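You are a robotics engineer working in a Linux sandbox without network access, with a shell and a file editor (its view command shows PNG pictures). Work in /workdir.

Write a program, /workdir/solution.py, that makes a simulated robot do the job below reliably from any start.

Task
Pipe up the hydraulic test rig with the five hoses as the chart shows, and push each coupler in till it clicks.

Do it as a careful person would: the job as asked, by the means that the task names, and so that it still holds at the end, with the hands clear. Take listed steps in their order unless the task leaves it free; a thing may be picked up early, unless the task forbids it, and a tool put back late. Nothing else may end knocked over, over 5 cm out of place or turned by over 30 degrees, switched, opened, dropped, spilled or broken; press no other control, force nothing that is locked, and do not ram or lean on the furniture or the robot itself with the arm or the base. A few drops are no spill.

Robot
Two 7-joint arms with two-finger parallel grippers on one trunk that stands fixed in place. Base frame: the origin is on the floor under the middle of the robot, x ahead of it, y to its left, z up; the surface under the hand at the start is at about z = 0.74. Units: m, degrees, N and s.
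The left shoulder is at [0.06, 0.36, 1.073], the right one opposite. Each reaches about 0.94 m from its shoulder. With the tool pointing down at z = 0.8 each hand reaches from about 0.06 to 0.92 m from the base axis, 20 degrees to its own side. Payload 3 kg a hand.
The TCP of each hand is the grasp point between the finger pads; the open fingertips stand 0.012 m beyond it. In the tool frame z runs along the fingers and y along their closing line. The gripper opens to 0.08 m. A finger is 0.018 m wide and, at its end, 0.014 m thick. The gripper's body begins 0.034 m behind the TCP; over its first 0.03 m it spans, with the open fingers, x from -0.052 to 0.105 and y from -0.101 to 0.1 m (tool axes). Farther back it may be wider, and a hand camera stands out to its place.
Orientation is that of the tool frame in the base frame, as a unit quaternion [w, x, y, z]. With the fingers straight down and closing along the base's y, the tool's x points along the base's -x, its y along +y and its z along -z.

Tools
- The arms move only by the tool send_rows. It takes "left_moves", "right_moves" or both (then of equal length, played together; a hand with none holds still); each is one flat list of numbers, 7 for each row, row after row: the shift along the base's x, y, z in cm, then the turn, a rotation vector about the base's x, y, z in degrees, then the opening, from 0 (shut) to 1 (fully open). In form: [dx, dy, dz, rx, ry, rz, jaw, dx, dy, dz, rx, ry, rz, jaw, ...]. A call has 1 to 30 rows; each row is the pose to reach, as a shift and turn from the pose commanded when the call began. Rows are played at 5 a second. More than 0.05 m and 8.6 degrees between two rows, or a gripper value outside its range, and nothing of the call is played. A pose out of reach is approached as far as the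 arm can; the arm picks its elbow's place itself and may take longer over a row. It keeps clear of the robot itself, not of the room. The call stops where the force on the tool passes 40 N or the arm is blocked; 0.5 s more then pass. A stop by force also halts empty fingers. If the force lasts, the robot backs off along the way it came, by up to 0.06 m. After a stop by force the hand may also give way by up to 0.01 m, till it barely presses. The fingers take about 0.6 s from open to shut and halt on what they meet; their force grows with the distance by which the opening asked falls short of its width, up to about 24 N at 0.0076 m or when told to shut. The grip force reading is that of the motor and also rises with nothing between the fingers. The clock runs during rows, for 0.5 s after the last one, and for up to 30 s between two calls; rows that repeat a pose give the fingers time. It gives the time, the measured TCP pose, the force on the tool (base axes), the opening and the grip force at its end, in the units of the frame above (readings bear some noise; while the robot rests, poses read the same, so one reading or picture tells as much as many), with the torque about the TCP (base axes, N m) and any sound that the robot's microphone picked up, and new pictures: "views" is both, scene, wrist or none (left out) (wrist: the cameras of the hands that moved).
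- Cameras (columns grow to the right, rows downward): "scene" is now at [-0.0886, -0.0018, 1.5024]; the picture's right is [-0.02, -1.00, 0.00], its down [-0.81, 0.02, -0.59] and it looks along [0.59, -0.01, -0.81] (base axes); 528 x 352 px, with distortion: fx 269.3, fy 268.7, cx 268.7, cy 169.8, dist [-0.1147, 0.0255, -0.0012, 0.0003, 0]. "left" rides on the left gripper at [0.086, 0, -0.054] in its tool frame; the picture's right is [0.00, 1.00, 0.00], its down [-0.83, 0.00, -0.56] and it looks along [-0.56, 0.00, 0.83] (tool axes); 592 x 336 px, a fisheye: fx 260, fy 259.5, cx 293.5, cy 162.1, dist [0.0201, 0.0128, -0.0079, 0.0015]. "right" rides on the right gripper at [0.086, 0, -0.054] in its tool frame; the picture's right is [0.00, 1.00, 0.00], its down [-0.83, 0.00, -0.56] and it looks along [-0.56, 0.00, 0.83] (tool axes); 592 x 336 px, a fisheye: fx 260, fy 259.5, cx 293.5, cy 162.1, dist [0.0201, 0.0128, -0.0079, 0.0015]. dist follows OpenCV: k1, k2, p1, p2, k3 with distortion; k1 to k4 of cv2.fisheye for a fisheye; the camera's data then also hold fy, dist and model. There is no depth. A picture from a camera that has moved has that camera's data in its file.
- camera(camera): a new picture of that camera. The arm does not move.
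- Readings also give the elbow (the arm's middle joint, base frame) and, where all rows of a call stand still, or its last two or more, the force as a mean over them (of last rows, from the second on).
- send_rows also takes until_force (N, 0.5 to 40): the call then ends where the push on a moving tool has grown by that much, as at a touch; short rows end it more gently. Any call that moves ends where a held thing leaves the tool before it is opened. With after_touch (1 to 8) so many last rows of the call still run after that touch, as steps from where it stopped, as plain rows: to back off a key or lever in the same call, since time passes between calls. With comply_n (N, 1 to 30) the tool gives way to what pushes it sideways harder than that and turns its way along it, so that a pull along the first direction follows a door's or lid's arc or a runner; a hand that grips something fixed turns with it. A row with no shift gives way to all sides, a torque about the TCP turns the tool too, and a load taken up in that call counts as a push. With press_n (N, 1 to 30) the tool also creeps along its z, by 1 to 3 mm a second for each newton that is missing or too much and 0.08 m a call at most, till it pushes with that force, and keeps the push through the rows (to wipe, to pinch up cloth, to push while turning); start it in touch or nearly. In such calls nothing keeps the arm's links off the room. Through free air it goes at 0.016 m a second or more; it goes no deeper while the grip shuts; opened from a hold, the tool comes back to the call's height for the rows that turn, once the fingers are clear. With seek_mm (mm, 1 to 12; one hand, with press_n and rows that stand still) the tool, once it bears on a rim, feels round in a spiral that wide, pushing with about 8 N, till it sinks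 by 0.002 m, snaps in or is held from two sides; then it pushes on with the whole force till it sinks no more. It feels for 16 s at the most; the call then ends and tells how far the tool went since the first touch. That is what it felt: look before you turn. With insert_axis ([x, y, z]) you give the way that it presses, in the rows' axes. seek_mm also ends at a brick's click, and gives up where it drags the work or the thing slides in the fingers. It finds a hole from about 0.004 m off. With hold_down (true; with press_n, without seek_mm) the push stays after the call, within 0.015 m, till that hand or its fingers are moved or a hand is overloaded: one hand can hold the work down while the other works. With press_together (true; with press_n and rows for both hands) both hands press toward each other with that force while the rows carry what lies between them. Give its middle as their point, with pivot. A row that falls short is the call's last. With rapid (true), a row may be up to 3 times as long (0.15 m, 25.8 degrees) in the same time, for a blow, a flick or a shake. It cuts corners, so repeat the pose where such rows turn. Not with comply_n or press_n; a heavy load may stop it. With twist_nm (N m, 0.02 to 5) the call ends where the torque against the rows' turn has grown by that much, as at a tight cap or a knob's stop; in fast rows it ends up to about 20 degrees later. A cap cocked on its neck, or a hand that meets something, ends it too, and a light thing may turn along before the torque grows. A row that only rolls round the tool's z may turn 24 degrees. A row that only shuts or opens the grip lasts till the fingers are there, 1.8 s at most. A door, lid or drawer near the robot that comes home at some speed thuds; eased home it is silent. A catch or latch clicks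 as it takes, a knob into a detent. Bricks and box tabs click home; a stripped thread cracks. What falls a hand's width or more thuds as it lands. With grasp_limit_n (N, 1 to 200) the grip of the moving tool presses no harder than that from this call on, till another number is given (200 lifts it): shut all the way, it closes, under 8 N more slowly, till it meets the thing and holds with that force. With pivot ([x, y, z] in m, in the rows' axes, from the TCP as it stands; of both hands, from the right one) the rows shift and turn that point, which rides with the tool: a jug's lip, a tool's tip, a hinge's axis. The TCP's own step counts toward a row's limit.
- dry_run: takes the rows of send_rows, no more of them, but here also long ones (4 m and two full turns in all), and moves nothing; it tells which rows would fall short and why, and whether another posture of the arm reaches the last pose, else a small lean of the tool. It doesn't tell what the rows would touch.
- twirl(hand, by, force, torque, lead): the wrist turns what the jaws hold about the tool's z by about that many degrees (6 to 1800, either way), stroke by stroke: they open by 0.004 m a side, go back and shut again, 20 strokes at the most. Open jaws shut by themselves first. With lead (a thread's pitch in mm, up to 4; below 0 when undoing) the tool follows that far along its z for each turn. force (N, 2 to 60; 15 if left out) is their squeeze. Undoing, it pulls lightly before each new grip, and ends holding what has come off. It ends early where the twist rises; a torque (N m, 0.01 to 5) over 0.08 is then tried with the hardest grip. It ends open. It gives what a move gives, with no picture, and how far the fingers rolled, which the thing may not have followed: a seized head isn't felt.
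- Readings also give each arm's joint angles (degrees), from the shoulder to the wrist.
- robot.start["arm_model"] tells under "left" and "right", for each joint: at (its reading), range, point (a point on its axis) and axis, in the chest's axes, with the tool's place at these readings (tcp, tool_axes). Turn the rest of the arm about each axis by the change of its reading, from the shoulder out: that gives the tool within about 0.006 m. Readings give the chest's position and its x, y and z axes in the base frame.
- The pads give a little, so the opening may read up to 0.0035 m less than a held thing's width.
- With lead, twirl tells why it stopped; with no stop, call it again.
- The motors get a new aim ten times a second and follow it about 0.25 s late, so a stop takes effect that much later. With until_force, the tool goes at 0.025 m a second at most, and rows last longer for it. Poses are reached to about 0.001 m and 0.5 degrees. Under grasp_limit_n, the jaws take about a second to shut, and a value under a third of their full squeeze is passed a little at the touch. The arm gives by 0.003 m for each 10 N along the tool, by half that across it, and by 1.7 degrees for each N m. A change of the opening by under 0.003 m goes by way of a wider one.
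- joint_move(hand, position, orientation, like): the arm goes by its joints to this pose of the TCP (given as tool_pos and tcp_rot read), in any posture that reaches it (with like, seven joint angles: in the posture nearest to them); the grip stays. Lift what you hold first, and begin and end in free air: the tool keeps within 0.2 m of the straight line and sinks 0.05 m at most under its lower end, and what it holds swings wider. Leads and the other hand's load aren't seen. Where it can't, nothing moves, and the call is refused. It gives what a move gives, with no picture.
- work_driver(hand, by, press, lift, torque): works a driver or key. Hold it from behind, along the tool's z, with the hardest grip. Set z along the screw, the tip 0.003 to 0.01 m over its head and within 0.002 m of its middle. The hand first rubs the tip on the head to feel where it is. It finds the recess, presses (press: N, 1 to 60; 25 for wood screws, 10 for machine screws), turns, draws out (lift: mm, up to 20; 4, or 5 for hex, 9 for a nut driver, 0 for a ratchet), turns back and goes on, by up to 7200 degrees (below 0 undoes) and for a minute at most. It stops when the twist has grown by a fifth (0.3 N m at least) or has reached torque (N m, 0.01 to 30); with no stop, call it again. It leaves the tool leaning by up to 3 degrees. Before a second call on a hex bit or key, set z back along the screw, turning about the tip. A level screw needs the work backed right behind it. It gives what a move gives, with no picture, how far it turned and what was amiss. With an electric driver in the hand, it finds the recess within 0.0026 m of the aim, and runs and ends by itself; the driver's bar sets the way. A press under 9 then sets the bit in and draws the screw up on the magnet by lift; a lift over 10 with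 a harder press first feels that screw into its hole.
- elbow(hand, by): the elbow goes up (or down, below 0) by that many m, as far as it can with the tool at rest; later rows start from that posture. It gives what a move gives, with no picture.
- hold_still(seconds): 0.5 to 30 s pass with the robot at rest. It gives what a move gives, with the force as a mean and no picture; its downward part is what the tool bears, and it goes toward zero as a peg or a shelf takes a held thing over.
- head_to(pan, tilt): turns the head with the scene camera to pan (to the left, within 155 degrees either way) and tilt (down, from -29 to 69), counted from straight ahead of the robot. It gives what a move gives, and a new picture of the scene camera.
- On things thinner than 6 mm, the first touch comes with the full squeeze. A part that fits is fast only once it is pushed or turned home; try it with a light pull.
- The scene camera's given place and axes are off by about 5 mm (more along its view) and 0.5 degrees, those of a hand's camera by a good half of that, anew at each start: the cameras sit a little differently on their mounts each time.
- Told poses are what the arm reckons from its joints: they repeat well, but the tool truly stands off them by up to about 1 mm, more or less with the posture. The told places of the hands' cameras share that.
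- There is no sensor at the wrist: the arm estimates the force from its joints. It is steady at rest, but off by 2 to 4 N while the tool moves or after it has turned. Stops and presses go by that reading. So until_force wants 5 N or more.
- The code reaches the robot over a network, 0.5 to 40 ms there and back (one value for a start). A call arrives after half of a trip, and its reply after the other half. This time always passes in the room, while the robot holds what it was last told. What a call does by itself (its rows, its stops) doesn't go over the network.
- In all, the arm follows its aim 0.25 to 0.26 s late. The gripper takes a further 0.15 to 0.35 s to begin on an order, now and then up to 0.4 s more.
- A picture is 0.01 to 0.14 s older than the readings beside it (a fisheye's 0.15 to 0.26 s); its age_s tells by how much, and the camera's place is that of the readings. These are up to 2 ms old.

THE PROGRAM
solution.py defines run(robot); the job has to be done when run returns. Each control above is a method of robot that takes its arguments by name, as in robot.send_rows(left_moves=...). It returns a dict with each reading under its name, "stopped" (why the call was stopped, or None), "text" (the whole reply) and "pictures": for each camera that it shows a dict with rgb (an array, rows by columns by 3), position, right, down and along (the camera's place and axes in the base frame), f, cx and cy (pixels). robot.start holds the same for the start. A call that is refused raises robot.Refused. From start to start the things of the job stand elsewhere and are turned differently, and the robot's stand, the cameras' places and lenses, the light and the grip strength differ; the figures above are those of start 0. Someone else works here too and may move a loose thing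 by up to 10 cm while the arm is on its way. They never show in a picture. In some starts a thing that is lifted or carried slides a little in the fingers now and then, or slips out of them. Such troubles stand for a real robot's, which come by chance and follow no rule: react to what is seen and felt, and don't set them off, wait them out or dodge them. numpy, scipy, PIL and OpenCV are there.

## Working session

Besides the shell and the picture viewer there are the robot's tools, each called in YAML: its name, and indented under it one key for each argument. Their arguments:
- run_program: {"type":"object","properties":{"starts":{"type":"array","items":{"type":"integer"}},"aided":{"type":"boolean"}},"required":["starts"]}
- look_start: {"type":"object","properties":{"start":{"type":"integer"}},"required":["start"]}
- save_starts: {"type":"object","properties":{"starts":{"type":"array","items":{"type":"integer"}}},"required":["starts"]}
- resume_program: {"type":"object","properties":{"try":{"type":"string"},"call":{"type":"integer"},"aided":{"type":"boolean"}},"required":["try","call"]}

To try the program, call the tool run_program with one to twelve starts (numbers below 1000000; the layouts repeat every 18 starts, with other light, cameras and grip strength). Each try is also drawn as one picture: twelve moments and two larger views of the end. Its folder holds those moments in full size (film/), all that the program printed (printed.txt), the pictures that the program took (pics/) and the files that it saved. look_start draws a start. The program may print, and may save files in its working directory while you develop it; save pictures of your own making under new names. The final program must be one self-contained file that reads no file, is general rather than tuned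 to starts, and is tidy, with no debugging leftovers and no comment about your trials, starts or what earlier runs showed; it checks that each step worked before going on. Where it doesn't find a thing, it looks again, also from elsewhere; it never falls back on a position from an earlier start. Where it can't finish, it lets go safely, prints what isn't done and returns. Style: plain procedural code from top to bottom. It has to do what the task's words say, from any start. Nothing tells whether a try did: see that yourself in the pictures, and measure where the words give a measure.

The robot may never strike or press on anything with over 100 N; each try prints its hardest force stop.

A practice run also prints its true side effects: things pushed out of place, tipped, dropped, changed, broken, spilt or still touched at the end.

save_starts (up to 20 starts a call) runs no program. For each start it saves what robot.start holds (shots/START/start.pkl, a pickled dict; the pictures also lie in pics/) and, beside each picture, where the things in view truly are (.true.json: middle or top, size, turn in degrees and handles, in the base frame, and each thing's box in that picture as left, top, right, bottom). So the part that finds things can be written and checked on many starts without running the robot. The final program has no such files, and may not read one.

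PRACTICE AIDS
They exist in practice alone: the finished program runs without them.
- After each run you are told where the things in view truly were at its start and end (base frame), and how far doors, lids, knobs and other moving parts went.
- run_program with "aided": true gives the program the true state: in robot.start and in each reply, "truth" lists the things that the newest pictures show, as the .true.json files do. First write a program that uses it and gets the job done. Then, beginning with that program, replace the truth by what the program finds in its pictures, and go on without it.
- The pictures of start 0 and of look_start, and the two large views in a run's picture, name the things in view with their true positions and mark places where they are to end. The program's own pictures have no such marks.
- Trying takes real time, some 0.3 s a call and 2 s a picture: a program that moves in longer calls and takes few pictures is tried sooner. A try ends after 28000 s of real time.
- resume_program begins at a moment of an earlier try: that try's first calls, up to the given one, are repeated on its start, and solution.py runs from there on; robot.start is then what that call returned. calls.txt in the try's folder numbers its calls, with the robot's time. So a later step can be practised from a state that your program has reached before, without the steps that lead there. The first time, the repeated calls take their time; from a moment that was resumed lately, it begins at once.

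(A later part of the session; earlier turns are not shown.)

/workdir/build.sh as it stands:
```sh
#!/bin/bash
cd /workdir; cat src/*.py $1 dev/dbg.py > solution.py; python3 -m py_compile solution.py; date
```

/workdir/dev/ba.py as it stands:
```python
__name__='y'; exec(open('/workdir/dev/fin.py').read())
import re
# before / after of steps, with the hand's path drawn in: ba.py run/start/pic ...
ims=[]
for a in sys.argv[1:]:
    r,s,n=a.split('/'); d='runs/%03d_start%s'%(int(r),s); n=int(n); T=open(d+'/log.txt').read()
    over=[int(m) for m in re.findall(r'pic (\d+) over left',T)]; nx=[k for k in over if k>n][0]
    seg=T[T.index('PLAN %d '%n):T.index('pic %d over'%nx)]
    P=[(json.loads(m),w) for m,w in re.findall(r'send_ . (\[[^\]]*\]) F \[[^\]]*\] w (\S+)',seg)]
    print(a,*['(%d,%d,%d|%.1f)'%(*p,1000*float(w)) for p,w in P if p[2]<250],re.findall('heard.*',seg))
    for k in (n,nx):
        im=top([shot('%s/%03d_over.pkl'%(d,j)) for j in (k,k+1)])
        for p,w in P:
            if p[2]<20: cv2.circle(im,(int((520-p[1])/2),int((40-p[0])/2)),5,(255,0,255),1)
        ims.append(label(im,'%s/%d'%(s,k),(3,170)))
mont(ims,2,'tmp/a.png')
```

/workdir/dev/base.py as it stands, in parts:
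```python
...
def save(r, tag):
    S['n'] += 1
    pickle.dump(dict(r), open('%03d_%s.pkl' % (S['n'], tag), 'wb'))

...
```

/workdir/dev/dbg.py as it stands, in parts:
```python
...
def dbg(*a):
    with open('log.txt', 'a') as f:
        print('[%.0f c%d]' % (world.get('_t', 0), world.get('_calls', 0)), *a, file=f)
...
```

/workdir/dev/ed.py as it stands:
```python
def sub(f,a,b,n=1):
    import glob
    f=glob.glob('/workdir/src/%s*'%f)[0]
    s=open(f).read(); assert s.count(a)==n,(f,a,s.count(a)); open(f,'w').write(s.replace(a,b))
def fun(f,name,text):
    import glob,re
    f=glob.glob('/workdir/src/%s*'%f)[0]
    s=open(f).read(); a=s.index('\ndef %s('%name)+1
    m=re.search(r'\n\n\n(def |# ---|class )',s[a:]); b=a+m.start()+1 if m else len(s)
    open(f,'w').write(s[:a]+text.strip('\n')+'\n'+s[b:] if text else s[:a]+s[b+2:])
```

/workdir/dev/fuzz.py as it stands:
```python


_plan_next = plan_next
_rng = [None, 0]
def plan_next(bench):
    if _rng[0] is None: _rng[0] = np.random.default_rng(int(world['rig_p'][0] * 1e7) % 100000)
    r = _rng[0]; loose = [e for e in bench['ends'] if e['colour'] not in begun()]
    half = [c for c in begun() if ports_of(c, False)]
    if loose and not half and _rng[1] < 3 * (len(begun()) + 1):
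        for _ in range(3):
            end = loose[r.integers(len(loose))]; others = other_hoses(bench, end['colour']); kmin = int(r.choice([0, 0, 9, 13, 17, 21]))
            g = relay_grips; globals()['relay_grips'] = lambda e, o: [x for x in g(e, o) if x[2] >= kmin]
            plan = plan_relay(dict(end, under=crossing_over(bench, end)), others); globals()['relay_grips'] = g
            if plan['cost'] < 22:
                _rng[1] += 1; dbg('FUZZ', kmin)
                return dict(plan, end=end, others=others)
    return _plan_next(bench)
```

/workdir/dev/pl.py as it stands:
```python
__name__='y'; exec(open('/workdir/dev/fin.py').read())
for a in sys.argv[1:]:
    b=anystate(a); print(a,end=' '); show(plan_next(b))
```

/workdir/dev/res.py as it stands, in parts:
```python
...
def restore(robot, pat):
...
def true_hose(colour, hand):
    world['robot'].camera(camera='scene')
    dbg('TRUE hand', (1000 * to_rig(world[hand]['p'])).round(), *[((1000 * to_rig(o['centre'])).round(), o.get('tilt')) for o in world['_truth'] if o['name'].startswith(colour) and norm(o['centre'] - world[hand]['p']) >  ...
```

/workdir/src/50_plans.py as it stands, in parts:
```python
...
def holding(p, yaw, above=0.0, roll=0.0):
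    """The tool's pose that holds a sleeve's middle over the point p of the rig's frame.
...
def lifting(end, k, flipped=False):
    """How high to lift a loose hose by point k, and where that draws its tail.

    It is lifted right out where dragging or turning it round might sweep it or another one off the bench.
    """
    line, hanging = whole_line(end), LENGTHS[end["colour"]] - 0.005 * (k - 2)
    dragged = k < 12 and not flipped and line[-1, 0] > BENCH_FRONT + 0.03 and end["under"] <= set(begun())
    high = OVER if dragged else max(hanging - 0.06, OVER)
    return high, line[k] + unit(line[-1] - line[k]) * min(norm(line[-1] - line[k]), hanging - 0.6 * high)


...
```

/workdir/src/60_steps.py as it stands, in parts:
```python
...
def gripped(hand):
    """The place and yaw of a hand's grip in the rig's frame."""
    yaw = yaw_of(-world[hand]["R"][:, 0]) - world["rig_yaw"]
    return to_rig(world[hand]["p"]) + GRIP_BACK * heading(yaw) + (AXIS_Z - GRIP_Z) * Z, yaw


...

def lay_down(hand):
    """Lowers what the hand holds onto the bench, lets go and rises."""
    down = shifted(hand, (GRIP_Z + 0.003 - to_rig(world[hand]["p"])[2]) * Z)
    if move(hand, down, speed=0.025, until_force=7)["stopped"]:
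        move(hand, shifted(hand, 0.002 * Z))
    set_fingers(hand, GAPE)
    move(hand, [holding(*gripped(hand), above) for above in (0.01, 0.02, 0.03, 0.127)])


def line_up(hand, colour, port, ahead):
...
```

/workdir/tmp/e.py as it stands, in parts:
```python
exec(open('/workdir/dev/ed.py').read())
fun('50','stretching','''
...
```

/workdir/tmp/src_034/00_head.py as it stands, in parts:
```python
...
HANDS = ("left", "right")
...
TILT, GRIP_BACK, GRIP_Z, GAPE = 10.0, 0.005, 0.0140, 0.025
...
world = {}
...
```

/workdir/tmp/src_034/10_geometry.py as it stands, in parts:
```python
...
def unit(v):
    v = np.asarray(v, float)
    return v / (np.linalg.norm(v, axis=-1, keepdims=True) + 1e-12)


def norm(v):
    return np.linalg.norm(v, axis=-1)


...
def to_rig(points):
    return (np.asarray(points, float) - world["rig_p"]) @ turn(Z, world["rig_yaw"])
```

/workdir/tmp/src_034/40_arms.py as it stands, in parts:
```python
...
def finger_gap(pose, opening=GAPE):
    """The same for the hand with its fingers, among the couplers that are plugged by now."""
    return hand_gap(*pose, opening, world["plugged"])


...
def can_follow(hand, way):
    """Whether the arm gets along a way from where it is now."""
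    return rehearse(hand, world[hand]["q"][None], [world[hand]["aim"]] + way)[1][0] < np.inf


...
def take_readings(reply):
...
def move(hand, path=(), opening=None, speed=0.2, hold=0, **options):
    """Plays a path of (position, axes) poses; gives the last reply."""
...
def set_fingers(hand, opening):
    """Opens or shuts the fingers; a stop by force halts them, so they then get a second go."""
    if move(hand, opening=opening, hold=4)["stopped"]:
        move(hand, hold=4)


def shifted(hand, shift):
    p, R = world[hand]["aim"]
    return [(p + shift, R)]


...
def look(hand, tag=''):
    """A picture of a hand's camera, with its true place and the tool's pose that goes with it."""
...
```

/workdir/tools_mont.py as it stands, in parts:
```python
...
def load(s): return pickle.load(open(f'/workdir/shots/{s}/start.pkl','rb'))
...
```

resume_program:
  try: "049_start3"
  call: 508
  aided: true

```text
start 3: the program ran to its end; ended at 1021 s after 8 calls; force stops 1, the hardest at 40 N; side effects: none; picture: runs/050_start3/film.png
truly, at the start (base frame, m): blue hose middle [0.556, 0.169, 0.744]; blue hose coupler middle [0.533, 0.318, 0.746], turned 67.0 degrees; blue hose coupler middle [0.581, 0.021, 0.746], turned 61.0 degrees; red hose middle [0.661, 0.253, 0.744]; red hose coupler middle [0.643, 0.392, 0.746], turned 51.0 degrees; red hose coupler middle [0.679, 0.114, 0.746], turned 64.0 degrees; yellow hose middle [0.533, -0.043, 0.744]; yellow hose coupler middle [0.516, 0.101, 0.746], turned 67.0 degrees; yellow hose coupler middle [0.551, -0.187, 0.746], turned 59.0 degrees; green hose middle [0.56, 0.265, 0.744]; green hose coupler middle [0.523, 0.416, 0.746], turned 65.0 degrees; green hose coupler middle [0.596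, 0.114, 0.746], turned 94.0 degrees; black hose middle [0.571, -0.227, 0.744]; black hose coupler middle [0.578, -0.047, 0.746], turned 63.0 degrees; black hose coupler middle [0.564, -0.407, 0.746], turned 94.0 degrees
truly, at the end (base frame, m): blue hose middle [0.632, 0.256, 0.779]; blue hose coupler middle [0.7, 0.18, 0.79], turned -90.0 degrees; blue hose coupler middle [0.701, 0.345, 0.79], turned -90.0 degrees; red hose middle [0.631, 0.205, 0.775]; red hose coupler middle [0.7, 0.275, 0.79], turned 90.0 degrees; red hose coupler middle [0.701, 0.143, 0.789], turned 108.0 degrees; yellow hose middle [0.557, -0.035, 0.748]; yellow hose coupler middle [0.553, -0.179, 0.747], turned 172.0 degrees; yellow hose coupler middle [0.508, 0.095, 0.746], turned 47.0 degrees; green hose middle [0.631, -0.027, 0.78]; green hose coupler middle [0.7, -0.115, 0.791], turned -172.0 degrees; green hose coupler middle [0.701, 0.069, 0.79], turned 75.0 degrees; black hose middle [0.633, -0.096, 0.781]; black hose coupler middle [0.701, -0.22, 0.79], turned 91.0 degrees; black hose coupler middle [0.7, 0.032, 0.791], turned 88.0 degrees
```

resume_program:
  try: "046_start104"
  call: 381
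  aided: true

```text
start 104: the program ran to its end; ended at 790 s after 8 calls; force stops 0; side effects: yellow hose is still touched; picture: runs/051_start104/film.png
truly, at the start (base frame, m): blue hose middle [0.428, 0.192, 0.744]; blue hose coupler middle [0.407, 0.341, 0.746], turned 118.0 degrees; blue hose coupler middle [0.434, 0.041, 0.746], turned 108.0 degrees; red hose middle [0.548, 0.157, 0.744]; red hose coupler middle [0.586, 0.29, 0.746], turned 10.0 degrees; red hose coupler middle [0.526, 0.016, 0.746], turned 92.0 degrees; yellow hose middle [0.465, -0.254, 0.744]; yellow hose coupler middle [0.471, -0.109, 0.746], turned 38.0 degrees; yellow hose coupler middle [0.46, -0.399, 0.746], turned 25.0 degrees; green hose middle [0.404, -0.003, 0.744]; green hose coupler middle [0.36, 0.144, 0.746], turned 95.0 degrees; green hose coupler middle [0.424, -0.157, 0.746], turned 81.0 degrees; black hose middle [0.484, -0.425, 0.744]; black hose coupler middle [0.448, -0.249, 0.746], turned 95.0 degrees; black hose coupler middle [0.512, -0.603, 0.746], turned 106.0 degrees; hose chart middle [0.861, -0.13, 0.873], turned -89.0 degrees
truly, at the end (base frame, m): blue hose middle [0.482, 0.105, 0.777]; blue hose coupler middle [0.551, 0.03, 0.79], turned -85.0 degrees; blue hose coupler middle [0.551, 0.195, 0.79], turned 131.0 degrees; red hose middle [0.484, 0.069, 0.782]; red hose coupler middle [0.55, 0.125, 0.789], turned 86.0 degrees; red hose coupler middle [0.551, -0.007, 0.79], turned 12.0 degrees; yellow hose middle [0.353, 0.026, 0.84]; yellow hose coupler middle [0.38, 0.092, 0.813], turned -136.0 degrees; yellow hose coupler middle [0.38, -0.023, 0.754], turned -88.0 degrees; green hose middle [0.388, -0.003, 0.744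]; green hose coupler middle [0.396, 0.144, 0.746], turned -162.0 degrees; green hose coupler middle [0.448, -0.141, 0.747], turned -45.0 degrees; black hose middle [0.482, -0.243, 0.781]; black hose coupler middle [0.55, -0.118, 0.791], turned -18.0 degrees; black hose coupler middle [0.55, -0.37, 0.79], turned -92.0 degrees
```

```bash
cd /workdir; cat > dev/xs.py <<'E'
import pickle, numpy as np, glob, re, cv2, sys
from PIL import Image
s=float(sys.argv[2]) if len(sys.argv)>2 else .66; c=int(sys.argv[3]) if len(sys.argv)>3 else 3
ims=[cv2.resize(np.asarray(pickle.load(open(f,'rb'))['view']['rgb']).astype('uint8'),None,fx=s,fy=s,interpolation=cv2.INTER_AREA) for f in sorted(glob.glob('/workdir/runs/'+sys.argv[1]))]
while len(ims)%c: ims.append(ims[0]*0)
Image.fromarray(np.vstack([np.hstack(ims[i:i+c]) for i in range(0,len(ims),c)])).save('/workdir/tmp/a.png')
E
python3 dev/xs.py '051*/*_x.pkl' .8; grep TRUE runs/051*/log.txt
```

```text
[790 c377] TRUE hand [-160.  100.  142.] (array([-208.,   71.,   99.]), None) (array([-180.,  137.,   72.]), 9) (array([-181.,   21.,   13.]), 51)
```

View /workdir/tmp/a.png

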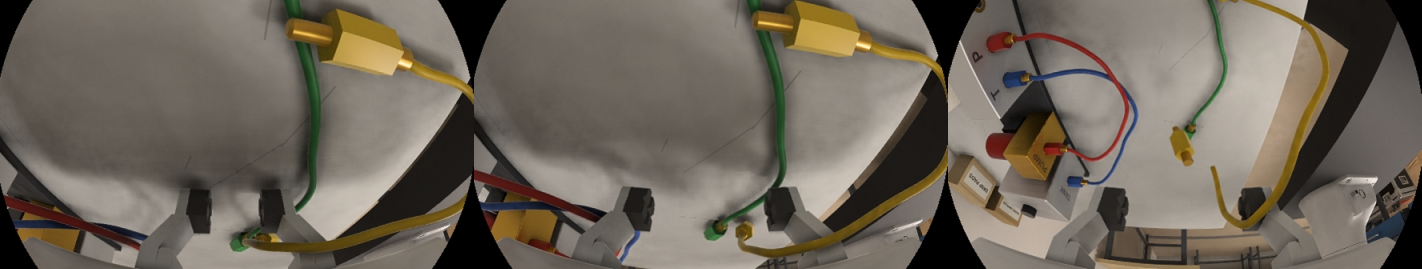

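```bash
cd /workdir && cat > tmp/x.py <<'E'

def run(robot):
    restore(robot, '046_start104/003_edge_yellow'); take_readings(robot.start)
    for h in HANDS: world[h]['aim']=(world[h]['p'],world[h]['R'])
    h='right'; world[h]['opening']=0.0; col='yellow'
    set_fingers(h, GAPE)
    g=gripped(h)
    move(h, [holding(*g, above) for above in (0.01, 0.02, 0.03, 0.127)]); true_hose(col,h); look(h,'x')
    set_fingers(h,.08); look(h,'x')
    for r in (25,40,-25,-40,-55,55):
        way=[holding(*g,.127,r)]
        dbg('TRUE',r,can_follow(h,way),finger_gap(way[0],.08))
        if can_follow(h,way) and finger_gap(way[0],.08)>.01: move(h,way); true_hose(col,h); look(h,'x')
E
./build.sh "dev/res.py tmp/x.py"
```

```text
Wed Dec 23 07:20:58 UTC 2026
```

resume_program:
  try: "046_start104"
  call: 381
  aided: true

```text
start 104: the program ran to its end; ended at 801 s after 24 calls; force stops 0; side effects: none; picture: runs/052_start104/film.png
truly, at the start (base frame, m): blue hose middle [0.428, 0.192, 0.744]; blue hose coupler middle [0.407, 0.341, 0.746], turned 118.0 degrees; blue hose coupler middle [0.434, 0.041, 0.746], turned 108.0 degrees; red hose middle [0.548, 0.157, 0.744]; red hose coupler middle [0.586, 0.29, 0.746], turned 10.0 degrees; red hose coupler middle [0.526, 0.016, 0.746], turned 92.0 degrees; yellow hose middle [0.465, -0.254, 0.744]; yellow hose coupler middle [0.471, -0.109, 0.746], turned 38.0 degrees; yellow hose coupler middle [0.46, -0.399, 0.746], turned 25.0 degrees; green hose middle [0.404, -0.003, 0.744]; green hose coupler middle [0.36, 0.144, 0.746], turned 95.0 degrees; green hose coupler middle [0.424, -0.157, 0.746], turned 81.0 degrees; black hose middle [0.484, -0.425, 0.744]; black hose coupler middle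 [0.448, -0.249, 0.746], turned 95.0 degrees; black hose coupler middle [0.512, -0.603, 0.746], turned 106.0 degrees; hose chart middle [0.861, -0.13, 0.873], turned -89.0 degrees
truly, at the end (base frame, m): blue hose middle [0.482, 0.105, 0.777]; blue hose coupler middle [0.551, 0.03, 0.79], turned -85.0 degrees; blue hose coupler middle [0.551, 0.195, 0.79], turned 131.0 degrees; red hose middle [0.484, 0.069, 0.782]; red hose coupler middle [0.55, 0.125, 0.789], turned 86.0 degrees; red hose coupler middle [0.551, -0.007, 0.79], turned 12.0 degrees; yellow hose middle [0.374, 0.023, 0.864]; yellow hose coupler middle [0.395, 0.084, 0.837], turned -128.0 degrees; yellow hose coupler middle [0.382, -0.017, 0.759], turned -78.0 degrees; green hose middle [0.388, -0.003, 0.744]; green hose coupler middle [0.396, 0.144, 0.746], turned -159.0 degrees; green hose coupler middle [0.448, -0.141, 0.747], turned -46.0 degrees; black hose middle [0.482, -0.243, 0.781]; black hose coupler middle [0.55, -0.118, 0.791], turned -18.0 degrees; black hose coupler middle [0.55, -0.37, 0.79], turned -92.0 degrees
```

```bash
cd /workdir && python3 dev/xs.py '052*/*_x.pkl' .6 4; grep TRUE runs/052*/log.txt
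```

```text
[788 c373] TRUE hand [-160.  100.  142.] (array([-199.,   70.,  106.]), None) (array([-170.,  149.,   88.]), 19) (array([-182.,   22.,   15.]), 44)
[790 c376] TRUE 25 True 0.07092339569261215
[792 c378] TRUE hand [-156.  100.  142.] (array([-207.,   73.,  112.]), None) (array([-180.,  143.,  102.]), 13) (array([-183.,   22.,   13.]), 51)
[792 c379] TRUE 40 True 0.04843798573899531
[793 c381] TRUE hand [-154.  101.  142.] (array([-197.,   70.,  117.]), None) (array([-166.,  116.,   91.]), 8) (array([-181.,   25.,   16.]), 36)
[793 c382] TRUE -25 True 0.121647064378574
[795 c384] TRUE hand [-163.  101.  142.] (array([-219.,   66.,   84.]), None) (array([-186.,  126.,   51.]), 7) (array([-185.,   23.,   11.]), 62)
[795 c385] TRUE -40 True 0.13511940747908568
[796 c387] TRUE hand [-164.  101.  142.] (array([-220.,   70.,   74.]), None) (array([-177.,  128.,   45.]), 8) (array([-187.,   23.,    9.]), 73)
[796 c388] TRUE -55 True 0.14118575180753637
[797 c390] TRUE hand [-165.  100.  140.] (array([-218.,   79.,   64.]), None) (array([-164.,  132.,   42.]), 11) (array([-189.,   25.,    7.]), 84)
[797 c391] TRUE 55 True 0.03436013913770663
[801 c393] TRUE hand [-153.  100.  140.] (array([-187.,   67.,  123.]), None) (array([-166.,  128.,   96.]), 5) (array([-179.,   27.,   18.]), 23)
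```

View /workdir/tmp/a.png

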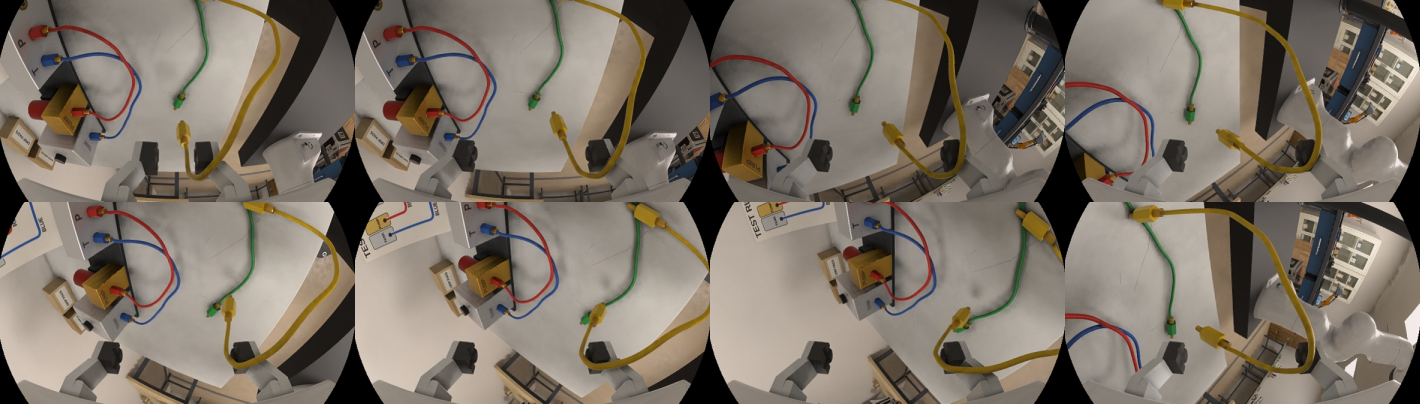

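```bash
cd /workdir && cat > tmp/x.py <<'E'

def run(robot):
    restore(robot, '046_start104/003_edge_yellow'); take_readings(robot.start)
    for h in HANDS: world[h]['aim']=(world[h]['p'],world[h]['R'])
    h='right'; world[h]['opening']=0.0; col='yellow'
    move(h,shifted(h,.018*Z)); look(h,'x')
    set_fingers(h, GAPE); look(h,'x')
    g=gripped(h)
    move(h, [holding(*g, above) for above in (0.01, 0.02, 0.03, 0.11)]); true_hose(col,h); look(h,'x')
E
./build.sh "dev/res.py tmp/x.py"
```

```text
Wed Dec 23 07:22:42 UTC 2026
```

resume_program:
  try: "046_start104"
  call: 381
  aided: true

```text
start 104: the program ran to its end; ended at 789 s after 7 calls; force stops 0; side effects: none; picture: runs/053_start104/film.png
truly, at the start (base frame, m): blue hose middle [0.428, 0.192, 0.744]; blue hose coupler middle [0.407, 0.341, 0.746], turned 118.0 degrees; blue hose coupler middle [0.434, 0.041, 0.746], turned 108.0 degrees; red hose middle [0.548, 0.157, 0.744]; red hose coupler middle [0.586, 0.29, 0.746], turned 10.0 degrees; red hose coupler middle [0.526, 0.016, 0.746], turned 92.0 degrees; yellow hose middle [0.465, -0.254, 0.744]; yellow hose coupler middle [0.471, -0.109, 0.746], turned 38.0 degrees; yellow hose coupler middle [0.46, -0.399, 0.746], turned 25.0 degrees; green hose middle [0.404, -0.003, 0.744]; green hose coupler middle [0.36, 0.144, 0.746], turned 95.0 degrees; green hose coupler middle [0.424, -0.157, 0.746], turned 81.0 degrees; black hose middle [0.484, -0.425, 0.744]; black hose coupler middle [0.448, -0.249, 0.746], turned 95.0 degrees; black hose coupler middle [0.512, -0.603, 0.746], turned 106.0 degrees; hose chart middle [0.861, -0.13, 0.873], turned -89.0 degrees
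truly, at the end (base frame, m): blue hose middle [0.482, 0.105, 0.777]; blue hose coupler middle [0.551, 0.03, 0.79], turned -85.0 degrees; blue hose coupler middle [0.551, 0.195, 0.79], turned 131.0 degrees; red hose middle [0.484, 0.069, 0.782]; red hose coupler middle [0.55, 0.125, 0.789], turned 86.0 degrees; red hose coupler middle [0.551, -0.007, 0.79], turned 12.0 degrees; yellow hose middle [0.299, 0.046, 0.743]; yellow hose coupler middle [0.365, 0.125, 0.748], turned -87.0 degrees; yellow hose coupler middle [0.369, -0.022, 0.747], turned 11.0 degrees; green hose middle [0.388, -0.002, 0.744]; green hose coupler middle [0.396, 0.145, 0.747], turned -111.0 degrees; green hose coupler middle [0.448, -0.141, 0.747], turned -45.0 degrees; black hose middle [0.482, -0.243, 0.781]; black hose coupler middle [0.55, -0.118, 0.791], turned -18.0 degrees; black hose coupler middle [0.55, -0.37, 0.79], turned -92.0 degrees
```

```bash
cd /workdir && python3 dev/xs.py '053*/*_x.pkl' .6 3; grep TRUE runs/053*/log.txt
```

```text
[789 c376] TRUE hand [-160.  100.  144.] (array([-262.,   90.,    2.]), None) (array([-196.,  168.,    7.]), 97) (array([-191.,   22.,    6.]), 89)
```

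View /workdir/tmp/a.png

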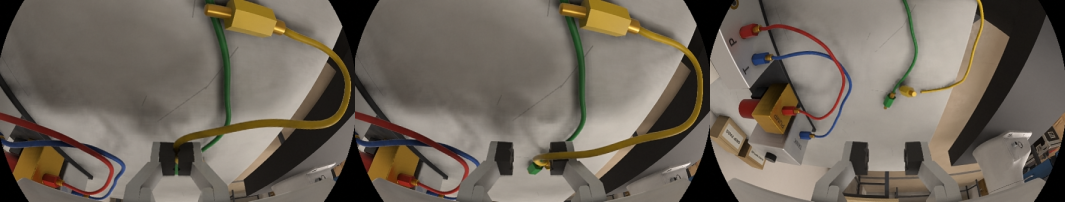

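```bash
cd /workdir && python3 - <<'E'
exec(open('dev/ed.py').read())
fun('60','lay_down','''def lay_down(hand):
    """Lowers what the hand holds, lets go and rises. Bare hose is let go higher, or it may spring up behind a pad."""
    arm = world[hand]
    height = GRIP_Z + (0.003 if arm["width"] > 0.008 else 0.022)
    if move(hand, shifted(hand, (height - to_rig(arm["p"])[2]) * Z), speed=0.025, until_force=7)["stopped"]:
        move(hand, shifted(hand, 0.002 * Z))
    set_fingers(hand, GAPE)
    move(hand, [holding(*gripped(hand), above) for above in (0.01, 0.02, 0.03, 0.127)])
''')
sub('50','''    return high, line[k] + unit(line[-1] - line[k]) * min(norm(line[-1] - line[k]), hanging - 0.6 * high)''','''    span = np.sqrt(max((hanging - 0.04) ** 2 - high ** 2, 0.0))
    return high, line[k] + unit(line[-1] - line[k]) * min(norm(line[-1] - line[k]), span)''')
E
./build.sh dev/fuzz.py; time python3 dev/pl.py 30/68/41 30/68/28 30/66/27 30/66/51 30/74/33 30/80/39
```

```text
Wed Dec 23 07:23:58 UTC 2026
30/68/41 relay left blue end [-175.   45.] grip [-157.  173.] 36 None cost 12.9
30/68/28 relay left red end [-185.    4.] grip [-129.  132.] 37 None cost 14.5
30/66/27 relay right black end [-153. -353.] grip [-153. -353.] 72 None cost 11.2
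30/66/51 relay right black end [-153. -355.] grip [-153. -355.] 72 None cost 11.2
30/74/33 relay left yellow end [-281. -144.] grip [-246. -141.] 7 None cost -3.1
30/80/39 relay left green end [-59. 433.] grip [-59. 433.] 93 None cost 11.6
real	0m50.424s
user	0m50.395s
sys	0m0.248s
```

run_program:
  starts: [3,12,14,0,6,13]
  aided: true

```text
start 3: the program ran to its end; ended at 946 s after 501 calls; force stops 0; side effects: green hose a on the floor; green hose b on the floor; picture: runs/054_start3/film.png
truly, at the start (base frame, m): blue hose middle [0.556, 0.169, 0.744]; blue hose coupler middle [0.533, 0.318, 0.746], turned 67.0 degrees; blue hose coupler middle [0.581, 0.021, 0.746], turned 61.0 degrees; red hose middle [0.661, 0.253, 0.744]; red hose coupler middle [0.643, 0.392, 0.746], turned 51.0 degrees; red hose coupler middle [0.679, 0.114, 0.746], turned 64.0 degrees; yellow hose middle [0.533, -0.043, 0.744]; yellow hose coupler middle [0.516, 0.101, 0.746], turned 67.0 degrees; yellow hose coupler middle [0.551, -0.187, 0.746], turned 59.0 degrees; green hose middle [0.56, 0.265, 0.744]; green hose coupler middle [0.523, 0.416, 0.746], turned 65.0 degrees; green hose coupler middle [0.596, 0.114, 0.746], turned 94.0 degrees; black hose middle [0.571, -0.227, 0.744]; black hose coupler middle [0.578, -0.047, 0.746], turned 63.0 degrees; black hose coupler middle [0.564, -0.407, 0.746], turned 94.0 degrees
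truly, at the end (base frame, m): blue hose middle [0.634, 0.273, 0.782]; blue hose coupler middle [0.701, 0.18, 0.79], turned 147.0 degrees; blue hose coupler middle [0.7, 0.345, 0.79], turned -54.0 degrees; red hose middle [0.635, 0.204, 0.771]; red hose coupler middle [0.701, 0.275, 0.79], turned -89.0 degrees; red hose coupler middle [0.7, 0.142, 0.79], turned -89.0 degrees; yellow hose middle [0.632, 0.026, 0.783]; yellow hose coupler middle [0.7, 0.106, 0.791], turned 92.0 degrees; yellow hose coupler middle [0.7, -0.045, 0.79], turned 90.0 degrees; green hose middle [0.451, 0.298, 0.011]; black hose middle [0.633, -0.096, 0.778]; black hose coupler middle [0.701, 0.032, 0.79], turned -89.0 degrees; black hose coupler middle [0.701, -0.22, 0.79], turned -87.0 degrees; hose chart middle [0.989, 0.006, 0.873], turned -80.0 degrees
Trying anew: the black coupler has slid in the fingers
Trying anew: the left hand: stopped in row 9 (left hand): the held thing left the tool
Not connected: B, DOWN

start 12: the program ran to its end; ended at 1318 s after 609 calls; force stops 0; side effects: none; picture: runs/054_start12/film.png
truly, at the start (base frame, m): blue hose middle [0.32, 0.188, 0.744]; blue hose coupler middle [0.323, 0.338, 0.746], turned 52.0 degrees; blue hose coupler middle [0.317, 0.039, 0.746], turned 56.0 degrees; red hose middle [0.442, 0.121, 0.744]; red hose coupler middle [0.473, 0.258, 0.746], turned 14.0 degrees; red hose coupler middle [0.411, -0.016, 0.746], turned 125.0 degrees; yellow hose middle [0.484, -0.354, 0.744]; yellow hose coupler middle [0.45, -0.213, 0.746], turned 74.0 degrees; yellow hose coupler middle [0.518, -0.495, 0.746], turned 65.0 degrees; green hose middle [0.423, 0.158, 0.745]; green hose coupler middle [0.393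, 0.31, 0.746], turned -176.0 degrees; green hose coupler middle [0.452, 0.005, 0.747], turned -58.0 degrees; black hose middle [0.414, -0.226, 0.744]; black hose coupler middle [0.468, -0.055, 0.746], turned 47.0 degrees; black hose coupler middle [0.359, -0.398, 0.746], turned 78.0 degrees; hose chart middle [0.748, -0.045, 0.873], turned -90.0 degrees
truly, at the end (base frame, m): blue hose middle [0.431, 0.108, 0.777]; blue hose coupler middle [0.501, 0.03, 0.79], turned 55.0 degrees; blue hose coupler middle [0.5, 0.195, 0.79], turned 109.0 degrees; red hose middle [0.432, 0.053, 0.778]; red hose coupler middle [0.501, 0.125, 0.79], turned 166.0 degrees; red hose coupler middle [0.501, -0.007, 0.79], turned -91.0 degrees; yellow hose middle [0.434, -0.127, 0.776]; yellow hose coupler middle [0.501, -0.044, 0.79], turned 45.0 degrees; yellow hose coupler middle [0.501, -0.195, 0.79], turned 83.0 degrees; green hose middle [0.431, -0.176, 0.783]; green hose coupler middle [0.501, -0.081, 0.79], turned -90.0 degrees; green hose coupler middle [0.5, -0.265, 0.79], turned -91.0 degrees; black hose middle [0.434, -0.249, 0.781]; black hose coupler middle [0.5, -0.37, 0.79], turned -90.0 degrees; black hose coupler middle [0.5, -0.118, 0.79], turned 104.0 degrees; hose chart middle [0.748, -0.045, 0.873], turned -90.0 degrees
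All ten couplers are in.

start 14: the program ran to its end; ended at 1183 s after 591 calls; force stops 0; side effects: none; picture: runs/054_start14/film.png
truly, at the start (base frame, m): blue hose middle [0.428, 0.192, 0.744]; blue hose coupler middle [0.406, 0.341, 0.746], turned 118.0 degrees; blue hose coupler middle [0.434, 0.042, 0.746], turned 108.0 degrees; red hose middle [0.548, 0.157, 0.744]; red hose coupler middle [0.586, 0.29, 0.746], turned 10.0 degrees; red hose coupler middle [0.526, 0.017, 0.746], turned 92.0 degrees; yellow hose middle [0.465, -0.254, 0.744]; yellow hose coupler middle [0.471, -0.109, 0.746], turned 38.0 degrees; yellow hose coupler middle [0.46, -0.399, 0.746], turned 26.0 degrees; green hose middle [0.404, -0.003, 0.744]; green hose coupler middle [0.36, 0.144, 0.746], turned 95.0 degrees; green hose coupler middle [0.424, -0.157, 0.746], turned 81.0 degrees; black hose middle [0.485, -0.425, 0.744]; black hose coupler middle [0.448, -0.249, 0.746], turned 95.0 degrees; black hose coupler middle [0.513, -0.603, 0.746], turned 106.0 degrees; box of drip pads middle [0.918, 0.283, 0.781], turned -91.0 degrees
truly, at the end (base frame, m): blue hose middle [0.481, 0.107, 0.777]; blue hose coupler middle [0.551, 0.03, 0.79], turned 128.0 degrees; blue hose coupler middle [0.55, 0.195, 0.79], turned 8.0 degrees; red hose middle [0.481, 0.062, 0.794]; red hose coupler middle [0.551, -0.007, 0.79], turned 90.0 degrees; red hose coupler middle [0.551, 0.125, 0.79], turned 89.0 degrees; yellow hose middle [0.484, -0.126, 0.779]; yellow hose coupler middle [0.551, -0.195, 0.79], turned -90.0 degrees; yellow hose coupler middle [0.551, -0.044, 0.79], turned 90.0 degrees; green hose middle [0.484, -0.18, 0.776]; green hose coupler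 middle [0.55, -0.265, 0.79], turned -127.0 degrees; green hose coupler middle [0.55, -0.081, 0.79], turned 89.0 degrees; black hose middle [0.484, -0.24, 0.786]; black hose coupler middle [0.551, -0.118, 0.791], turned 92.0 degrees; black hose coupler middle [0.551, -0.37, 0.79], turned 90.0 degrees; hose chart middle [0.861, -0.13, 0.873], turned -89.0 degrees
Trying anew: the right arm has no way to [ 0.42 -0.37  0.87]
Trying anew: the yellow coupler has slid in the fingers
All ten couplers are in.

start 0: the program ran to its end; ended at 1092 s after 516 calls; force stops 0; side effects: none; picture: runs/054_start0/film.png
truly, at the start (base frame, m): blue hose middle [0.301, 0.231, 0.744]; blue hose coupler middle [0.307, 0.381, 0.746], turned 51.0 degrees; blue hose coupler middle [0.295, 0.081, 0.746], turned 55.0 degrees; red hose middle [0.456, 0.225, 0.749]; red hose coupler middle [0.451, 0.366, 0.746], turned 53.0 degrees; red hose coupler middle [0.465, 0.086, 0.746], turned -51.0 degrees; yellow hose middle [0.413, -0.227, 0.744]; yellow hose coupler middle [0.378, -0.086, 0.746], turned 74.0 degrees; yellow hose coupler middle [0.447, -0.368, 0.746], turned 65.0 degrees; green hose middle [0.483, 0.307, 0.744]; green hose coupler middle [0.511, 0.459, 0.746], turned 35.0 degrees; green hose coupler middle [0.454, 0.155, 0.746], turned -17.0 degrees; black hose middle [0.302, -0.221, 0.744]; black hose coupler middle [0.332, -0.044, 0.746], turned 52.0 degrees; black hose coupler middle [0.271, -0.398, 0.746], turned 86.0 degrees; hose chart middle [0.761, 0.026, 0.873], turned -96.0 degrees
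truly, at the end (base frame, m): blue hose middle [0.429, 0.207, 0.783]; blue hose coupler middle [0.5, 0.13, 0.789], turned -65.0 degrees; blue hose coupler middle [0.5, 0.295, 0.79], turned -88.0 degrees; red hose middle [0.431, 0.154, 0.781]; red hose coupler middle [0.501, 0.093, 0.79], turned 9.0 degrees; red hose coupler middle [0.5, 0.225, 0.79], turned -132.0 degrees; yellow hose middle [0.432, -0.028, 0.779]; yellow hose coupler middle [0.5, -0.095, 0.79], turned 97.0 degrees; yellow hose coupler middle [0.501, 0.056, 0.79], turned 93.0 degrees; green hose middle [0.432, -0.077, 0.787]; green hose coupler middle [0.501, 0.019, 0.791], turned -90.0 degrees; green hose coupler middle [0.5, -0.165, 0.79], turned -88.0 degrees; black hose middle [0.433, -0.147, 0.778]; black hose coupler middle [0.501, -0.269, 0.789], turned 70.0 degrees; black hose coupler middle [0.501, -0.018, 0.79], turned 90.0 degrees; hose chart middle [0.761, 0.026, 0.873], turned -96.0 degrees
Trying anew: the fingers missed the blue hose
Trying anew: the fingers missed the blue hose
Trying anew: the fingers missed the blue hose
Trying anew: the fingers missed the blue hose
Trying anew: the fingers missed the blue hose
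Trying anew: the fingers missed the blue hose
Trying anew: the fingers missed the blue hose
Trying anew: the fingers missed the blue hose
Trying anew: the fingers missed the blue hose
Trying anew: the fingers missed the blue hose
Trying anew: the fingers missed the blue hose
Trying anew: the fingers missed the blue hose
Trying anew: the fingers missed the blue hose
All ten couplers are in.

start 6: the program ran to its end; ended at 800 s after 441 calls; force stops 0; side effects: black hose a on the floor; black hose b on the floor; picture: runs/054_start6/film.png
truly, at the start (base frame, m): blue hose middle [0.415, 0.248, 0.744]; blue hose coupler middle [0.414, 0.398, 0.746], turned 54.0 degrees; blue hose coupler middle [0.417, 0.098, 0.746], turned 58.0 degrees; red hose middle [0.647, 0.291, 0.746]; red hose coupler middle [0.71, 0.417, 0.746], turned -31.0 degrees; red hose coupler middle [0.607, 0.157, 0.746], turned 125.0 degrees; yellow hose middle [0.559, -0.122, 0.744]; yellow hose coupler middle [0.608, 0.014, 0.746], turned 41.0 degrees; yellow hose coupler middle [0.509, -0.258, 0.746], turned 31.0 degrees; green hose middle [0.507, 0.219, 0.744]; green hose coupler middle [0.486, 0.373, 0.746], turned 56.0 degrees; green hose coupler middle [0.529, 0.066, 0.746], turned 94.0 degrees; black hose middle [0.466, -0.232, 0.744]; black hose coupler middle [0.433, -0.055, 0.746], turned 72.0 degrees; black hose coupler middle [0.498, -0.409, 0.746], turned 106.0 degrees
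truly, at the end (base frame, m): blue hose middle [0.584, 0.202, 0.781]; blue hose coupler middle [0.651, 0.295, 0.79], turned -91.0 degrees; blue hose coupler middle [0.65, 0.13, 0.79], turned -103.0 degrees; red hose middle [0.58, 0.16, 0.777]; red hose coupler middle [0.649, 0.225, 0.79], turned -91.0 degrees; red hose coupler middle [0.651, 0.093, 0.79], turned -91.0 degrees; yellow hose middle [0.581, -0.021, 0.785]; yellow hose coupler middle [0.651, -0.095, 0.79], turned -90.0 degrees; yellow hose coupler middle [0.65, 0.056, 0.791], turned -90.0 degrees; green hose middle [0.583, -0.079, 0.779]; green hose coupler middle [0.651, 0.019, 0.79], turned -138.0 degrees; green hose coupler middle [0.651, -0.165, 0.79], turned -75.0 degrees; hose chart middle [0.908, -0.11, 0.873], turned -96.0 degrees
Trying anew: the left hand: stopped in row 7 (left hand): the held thing left the tool
Trying anew: the blue coupler has slid in the fingers
Trying anew: the right hand: stopped in row 9 (right hand): the held thing left the tool
Not connected: C, TIP

start 13: the program ran to its end; ended at 887 s after 500 calls; force stops 0; side effects: none; picture: runs/054_start13/film.png
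truly, at the start (base frame, m): blue hose middle [0.501, 0.182, 0.744]; blue hose coupler middle [0.499, 0.332, 0.746], turned 54.0 degrees; blue hose coupler middle [0.504, 0.032, 0.746], turned 58.0 degrees; red hose middle [0.647, 0.183, 0.744]; red hose coupler middle [0.619, 0.32, 0.746], turned 54.0 degrees; red hose coupler middle [0.674, 0.045, 0.746], turned 68.0 degrees; yellow hose middle [0.674, -0.285, 0.744]; yellow hose coupler middle [0.642, -0.144, 0.746], turned 73.0 degrees; yellow hose coupler middle [0.707, -0.426, 0.746], turned 64.0 degrees; green hose middle [0.533, 0.055, 0.744]; green hose coupler middle [0.591, 0.199, 0.746], turned 26.0 degrees; green hose coupler middle [0.476, -0.089, 0.746], turned 64.0 degrees; black hose middle [0.512, -0.252, 0.744]; black hose coupler middle [0.554, -0.077, 0.746], turned 48.0 degrees; black hose coupler middle [0.47, -0.427, 0.746], turned 82.0 degrees
truly, at the end (base frame, m): blue hose middle [0.63, 0.161, 0.78]; blue hose coupler middle [0.7, 0.245, 0.79], turned -90.0 degrees; blue hose coupler middle [0.7, 0.08, 0.79], turned -90.0 degrees; red hose middle [0.633, 0.121, 0.787]; red hose coupler middle [0.7, 0.175, 0.79], turned -173.0 degrees; red hose coupler middle [0.701, 0.043, 0.79], turned 89.0 degrees; yellow hose middle [0.634, -0.078, 0.778]; yellow hose coupler middle [0.701, -0.145, 0.79], turned -91.0 degrees; yellow hose coupler middle [0.7, 0.006, 0.79], turned 90.0 degrees; green hose middle [0.634, -0.131, 0.78]; green hose coupler middle [0.7, -0.031, 0.79], turned 179.0 degrees; green hose coupler middle [0.701, -0.215, 0.79], turned 89.0 degrees; black hose middle [0.632, -0.196, 0.783]; black hose coupler middle [0.7, -0.32, 0.79], turned -91.0 degrees; black hose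 coupler middle [0.7, -0.068, 0.79], turned -88.0 degrees; hose chart middle [0.978, -0.053, 0.873], turned -84.0 degrees
Trying anew: the fingers missed the red hose
All ten couplers are in.
```

```bash
cd /workdir; python3 dev/edge.py '054*'; grep "NOTE hangs\|FAILED\|RESULT\|thud\|leant" runs/054*/log.txt | cut -c1-200
```

```text
s/054_start0 [-196, -161]
/054_start12 c226 46 rake l red [-.138 .29 ] at -142,194,0 far [1. .] cost 18.3 => [('blu', -235, 154, 90), ('red', -161, 280, 45)] 
/054_start12 c236 48 relay r bla [-.203 -.066] at -169,-154,143 far [-.031 -.334] cost 19.3 => [('blu', -236, 146, 93)] 
/054_start12 [-212, -209, -197, -195, -193, -190, -187, -186, -172, -172, -168, -165, -163, -161, -154, -145]
/054_start13 [-229, -209, -204, -188, -176, -168, -166, -166, -165, -164, -163, -160, -160, -158, 0]
/054_start14 [-214, -213, -211, -202, -202, -199, -193, -187, -185, -172, -168, -167, -166, -165, -162, -153]
s/054_start3 c39 10 relay l blu [-.131 -.081] at -156,9,-77 far [-.177 .19 ] cost 16.8 => [('blu', -234, 152, 114), ('blu', -195, -138, -96)] 
s/054_start3 c476 93 relay r gre [-.162 -.461] at -161,-461,-63 far [-.085 -.211] cost 7.0 => [] LOST gre
s/054_start3 [-234, -228, -216, -214, -212, -209, -194, -186, -176, -168, -167, -162, -158, 0]
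s/054_start6 c265 55 relay r bla [-.17 -.329] at -198,-239,-80 far [-.163 .004] cost 11.4 => [] LOST bla
s/054_start6 [-225, -217, -212, -211, -209, -186, -173, -170, -169, -167, -167, -163]
runs/054_start0/log.txt:[522 c244] FAILED the fingers missed the blue hose
runs/054_start0/log.txt:[551 c256] FAILED the fingers missed the blue hose
runs/054_start0/log.txt:[577 c268] FAILED the fingers missed the blue hose
runs/054_start0/log.txt:[600 c280] FAILED the fingers missed the blue hose
runs/054_start0/log.txt:[625 c292] FAILED the fingers missed the blue hose
runs/054_start0/log.txt:[660 c305] FAILED the fingers missed the blue hose
runs/054_start0/log.txt:[690 c317] FAILED the fingers missed the blue hose
runs/054_start0/log.txt:[723 c330] FAILED the fingers missed the blue hose
runs/054_start0/log.txt:[909 c422] FAILED the fingers missed the blue hose
runs/054_start0/log.txt:[934 c435] FAILED the fingers missed the blue hose
runs/054_start0/log.txt:[960 c448] FAILED the fingers missed the blue hose
runs/054_start0/log.txt:[986 c461] FAILED the fingers missed the blue hose
runs/054_start0/log.txt:[1014 c474] FAILED the fingers missed the blue hose
runs/054_start0/log.txt:[1092 c516] RESULT []
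runs/054_start12/log.txt:[755 c316]    . send_ r [-183.7, -145.7, 64.5] F [1.2, -0.7, -1.4] w 0.0138 22.0 q 20 4 12 163 27 23 -93  heard: thud
runs/054_start12/log.txt:[1318 c607] RESULT []
runs/054_start13/log.txt:[589 c336] FAILED the fingers missed the red hose
runs/054_start13/log.txt:[886 c500] RESULT []
runs/054_start14/log.txt:[662 c319] FAILED the right arm has no way to [ 0.42 -0.37  0.87]
runs/054_start14/log.txt:[877 c424] FAILED the yellow coupler has slid in the fingers
runs/054_start14/log.txt:[1183 c590] RESULT []
runs/054_start3/log.txt:[184 c105] FAILED the black coupler has slid in the fingers
runs/054_start3/log.txt:[790 c410]    . send_ l [-179.7, 311.6, 145.4] F [0.2, -2.0, 1.2] w 0.0 24.1 q 5 5 -12 148 -14 20 49 STOP stopped in row 9 (left hand): the held thing left the tool; the comman
runs/054_start3/log.txt:[790 c410] FAILED the left hand: stopped in row 9 (left hand): the held thing left the tool
runs/054_start3/log.txt:[931 c488]    . send_ r [-161.7, 175.0, 144.2] F [-0.5, 1.5, 1.4] w 0.0251 0.1 q 52 55 0 64 4 52 -20  heard: thud, thud
runs/054_start3/log.txt:[946 c501] RESULT ['B', 'DOWN']
runs/054_start6/log.txt:[368 c202] FAILED the left hand: stopped in row 7 (left hand): the held thing left the tool
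runs/054_start6/log.txt:[393 c217] FAILED the blue coupler has slid in the fingers
runs/054_start6/log.txt:[499 c276]    . send_ r [-160.3, -359.6, 163.3] F [0.4, 0.8, -0.5] w 0.0248 0.1 q 101 21 -88 146 20 36 86  heard: thud, thud
runs/054_start6/log.txt:[663 c364]    . send_ r [-130.1, -60.9, 128.8] F [-0.7, 0.5, -0.9] w 0.0 26.5 q 25 22 12 125 4 25 -39 STOP stopped in row 9 (right hand): the held thing left the tool; the comm
runs/054_start6/log.txt:[663 c364] FAILED the right hand: stopped in row 9 (right hand): the held thing left the tool
runs/054_start6/log.txt:[800 c441] RESULT ['C', 'TIP']
```

```bash
cd /workdir && python3 dev/ba.py 54/3/93 54/6/55 && python3 - <<'E'
import pickle, numpy as np, glob, cv2
from PIL import Image
ims=[cv2.resize(np.asarray(pickle.load(open(glob.glob(f)[0],'rb'))['view']['rgb']).astype('uint8'),(550,312)) for f in ('runs/054_start3/095_*','runs/054_start6/057_*')]
Image.fromarray(np.vstack([np.array(Image.open('tmp/a.png').convert('RGB')),np.hstack(ims)])).save('tmp/a.png')
E
grep "PLAN\|FAILED\|FUZZ" runs/054_start0/log.txt | cut -c1-130 | sed 's/  */ /g' | sed -n '1,60p'
```

```text
54/3/93 (-164,-457,29|32.9) (-164,-456,14|32.9) (-164,-456,14|12.4) (-150,-19,148|12.1) (-161,175,29|12.1) (-161,175,17|12.1) (-161,175,17|25.1) (-161,175,144|25.1) ['heard: thud, thud']
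54/6/55 (-199,-234,29|33.0) (-199,-234,14|33.0) (-199,-234,14|2.7) (-160,-359,46|2.7) (-160,-360,28|2.7) (-160,-360,36|2.7) (-160,-360,36|24.8) (-160,-359,163|24.8) ['heard: thud, thud']
[22 c20] FUZZ 0
[22 c20] PLAN 7 relay left yellow [-0.133 -0.143] at -132,-142,-75 far [-0.069 -0.405] cost 6.8
[49 c35] PLAN 10 rake right red [-0.046 0.03 ] at -34,59,0 far [1. 0.] cost 8.2
[88 c45] PLAN 12 connect right yellow [-0.161 -0.019] UP far [-0.16 0.05] cost 13.0
[149 c69] PLAN 17 connect right black [-0.179 -0.098] TIP far [-0.2 -0.067] cost 3.2
[195 c93] PLAN 22 connect right black [-0.194 -0.057] C far [-0.194 -0.057] cost -9.5
[232 c115] PLAN 26 rake left red [-0.131 0.044] at -109,44,0 far [1. 0.] cost 9.7
[270 c125] PLAN 28 connect left blue [-0.215 0.024] TANK far [-0.22 0.065] cost 10.8
[340 c154] PLAN 34 relay left yellow [-0.168 0.046] at -159,12,115 far [-0.01 -0.136] cost -0.4
[370 c168] PLAN 36 connect right yellow [-0.214 0.01 ] A far [-0.214 0.01 ] cost -9.5
[424 c191] PLAN 40 connect left red [-0.156 0.061] PUMP far [-0.16 -0.021] cost 3.0
[472 c216] PLAN 45 connect left red [-0.165 -0.022] P far [-0.165 -0.022] cost -9.4
[506 c238] PLAN 49 relay left blue [-0.281 0.226] at -147,230,137 far [-0.013 0.236] cost 3.9
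[522 c244] FAILED the fingers missed the blue hose
[533 c250] PLAN 51 relay left blue [-0.28 0.224] at -147,230,138 far [-0.013 0.236] cost 6.9
[551 c256] FAILED the fingers missed the blue hose
[561 c262] PLAN 53 relay left blue [-0.28 0.223] at -177,236,142 far [-0.015 0.236] cost 2.6
[577 c268] FAILED the fingers missed the blue hose
[588 c274] PLAN 55 relay left blue [-0.28 0.224] at -148,230,-47 far [-0.015 0.238] cost 6.9
[600 c280] FAILED the fingers missed the blue hose
[609 c286] PLAN 57 relay left blue [-0.28 0.223] at -177,236,143 far [-0.015 0.235] cost 5.6
[625 c292] FAILED the fingers missed the blue hose
[636 c298] PLAN 59 relay left blue [-0.28 0.225] at -138,227,17 far [-0.014 0.236] cost 9.6
[660 c305] FAILED the fingers missed the blue hose
[670 c311] PLAN 61 relay left blue [-0.28 0.224] at -147,230,-43 far [-0.013 0.236] cost 10.0
[690 c317] FAILED the fingers missed the blue hose
[699 c323] PLAN 63 relay left blue [-0.28 0.226] at -137,228,20 far [-0.013 0.236] cost 12.3
[723 c330] FAILED the fingers missed the blue hose
[734 c336] PLAN 65 relay left green [0.001 0.405] at -4,350,-87 far [-0.061 0.121] cost 13.9
[776 c353] PLAN 68 connect right green [-0.151 0.164] DOWN far [-0.16 0.001] cost 2.2
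[827 c380] PLAN 74 relay right green [-0.281 -0.195] at -226,-192,-8 far [-0.014 -0.214] cost -0.8
[856 c394] PLAN 76 connect right green [-0.153 -0.004] B far [-0.153 -0.004] cost -9.6
[896 c416] PLAN 80 relay left blue [-0.28 0.202] at -138,216,-36 far [-0.015 0.232] cost 11.4
[909 c422] FAILED the fingers missed the blue hose
[917 c428] PLAN 82 relay left blue [-0.28 0.204] at -148,219,-10 far [-0.015 0.235] cost 11.8
[934 c435] FAILED the fingers missed the blue hose
[948 c442] PLAN 84 relay left blue [-0.28 0.204] at -138,218,-36 far [-0.015 0.235] cost 14.1
[960 c448] FAILED the fingers missed the blue hose
[968 c454] PLAN 86 relay left blue [-0.28 0.204] at -148,220,-11 far [-0.015 0.234] cost 14.8
[986 c461] FAILED the fingers missed the blue hose
[998 c468] PLAN 88 relay left blue [-0.28 0.203] at -148,220,138 far [-0.015 0.235] cost 17.5
[1014 c474] FAILED the fingers missed the blue hose
[1026 c480] PLAN 90 relay right blue [-0.24 0.173] at -239,173,69 far [-0.02 0.236] cost -4.5
[1050 c494] PLAN 92 connect left blue [-0.157 0.027] T far [-0.157 0.027] cost -9.1
```

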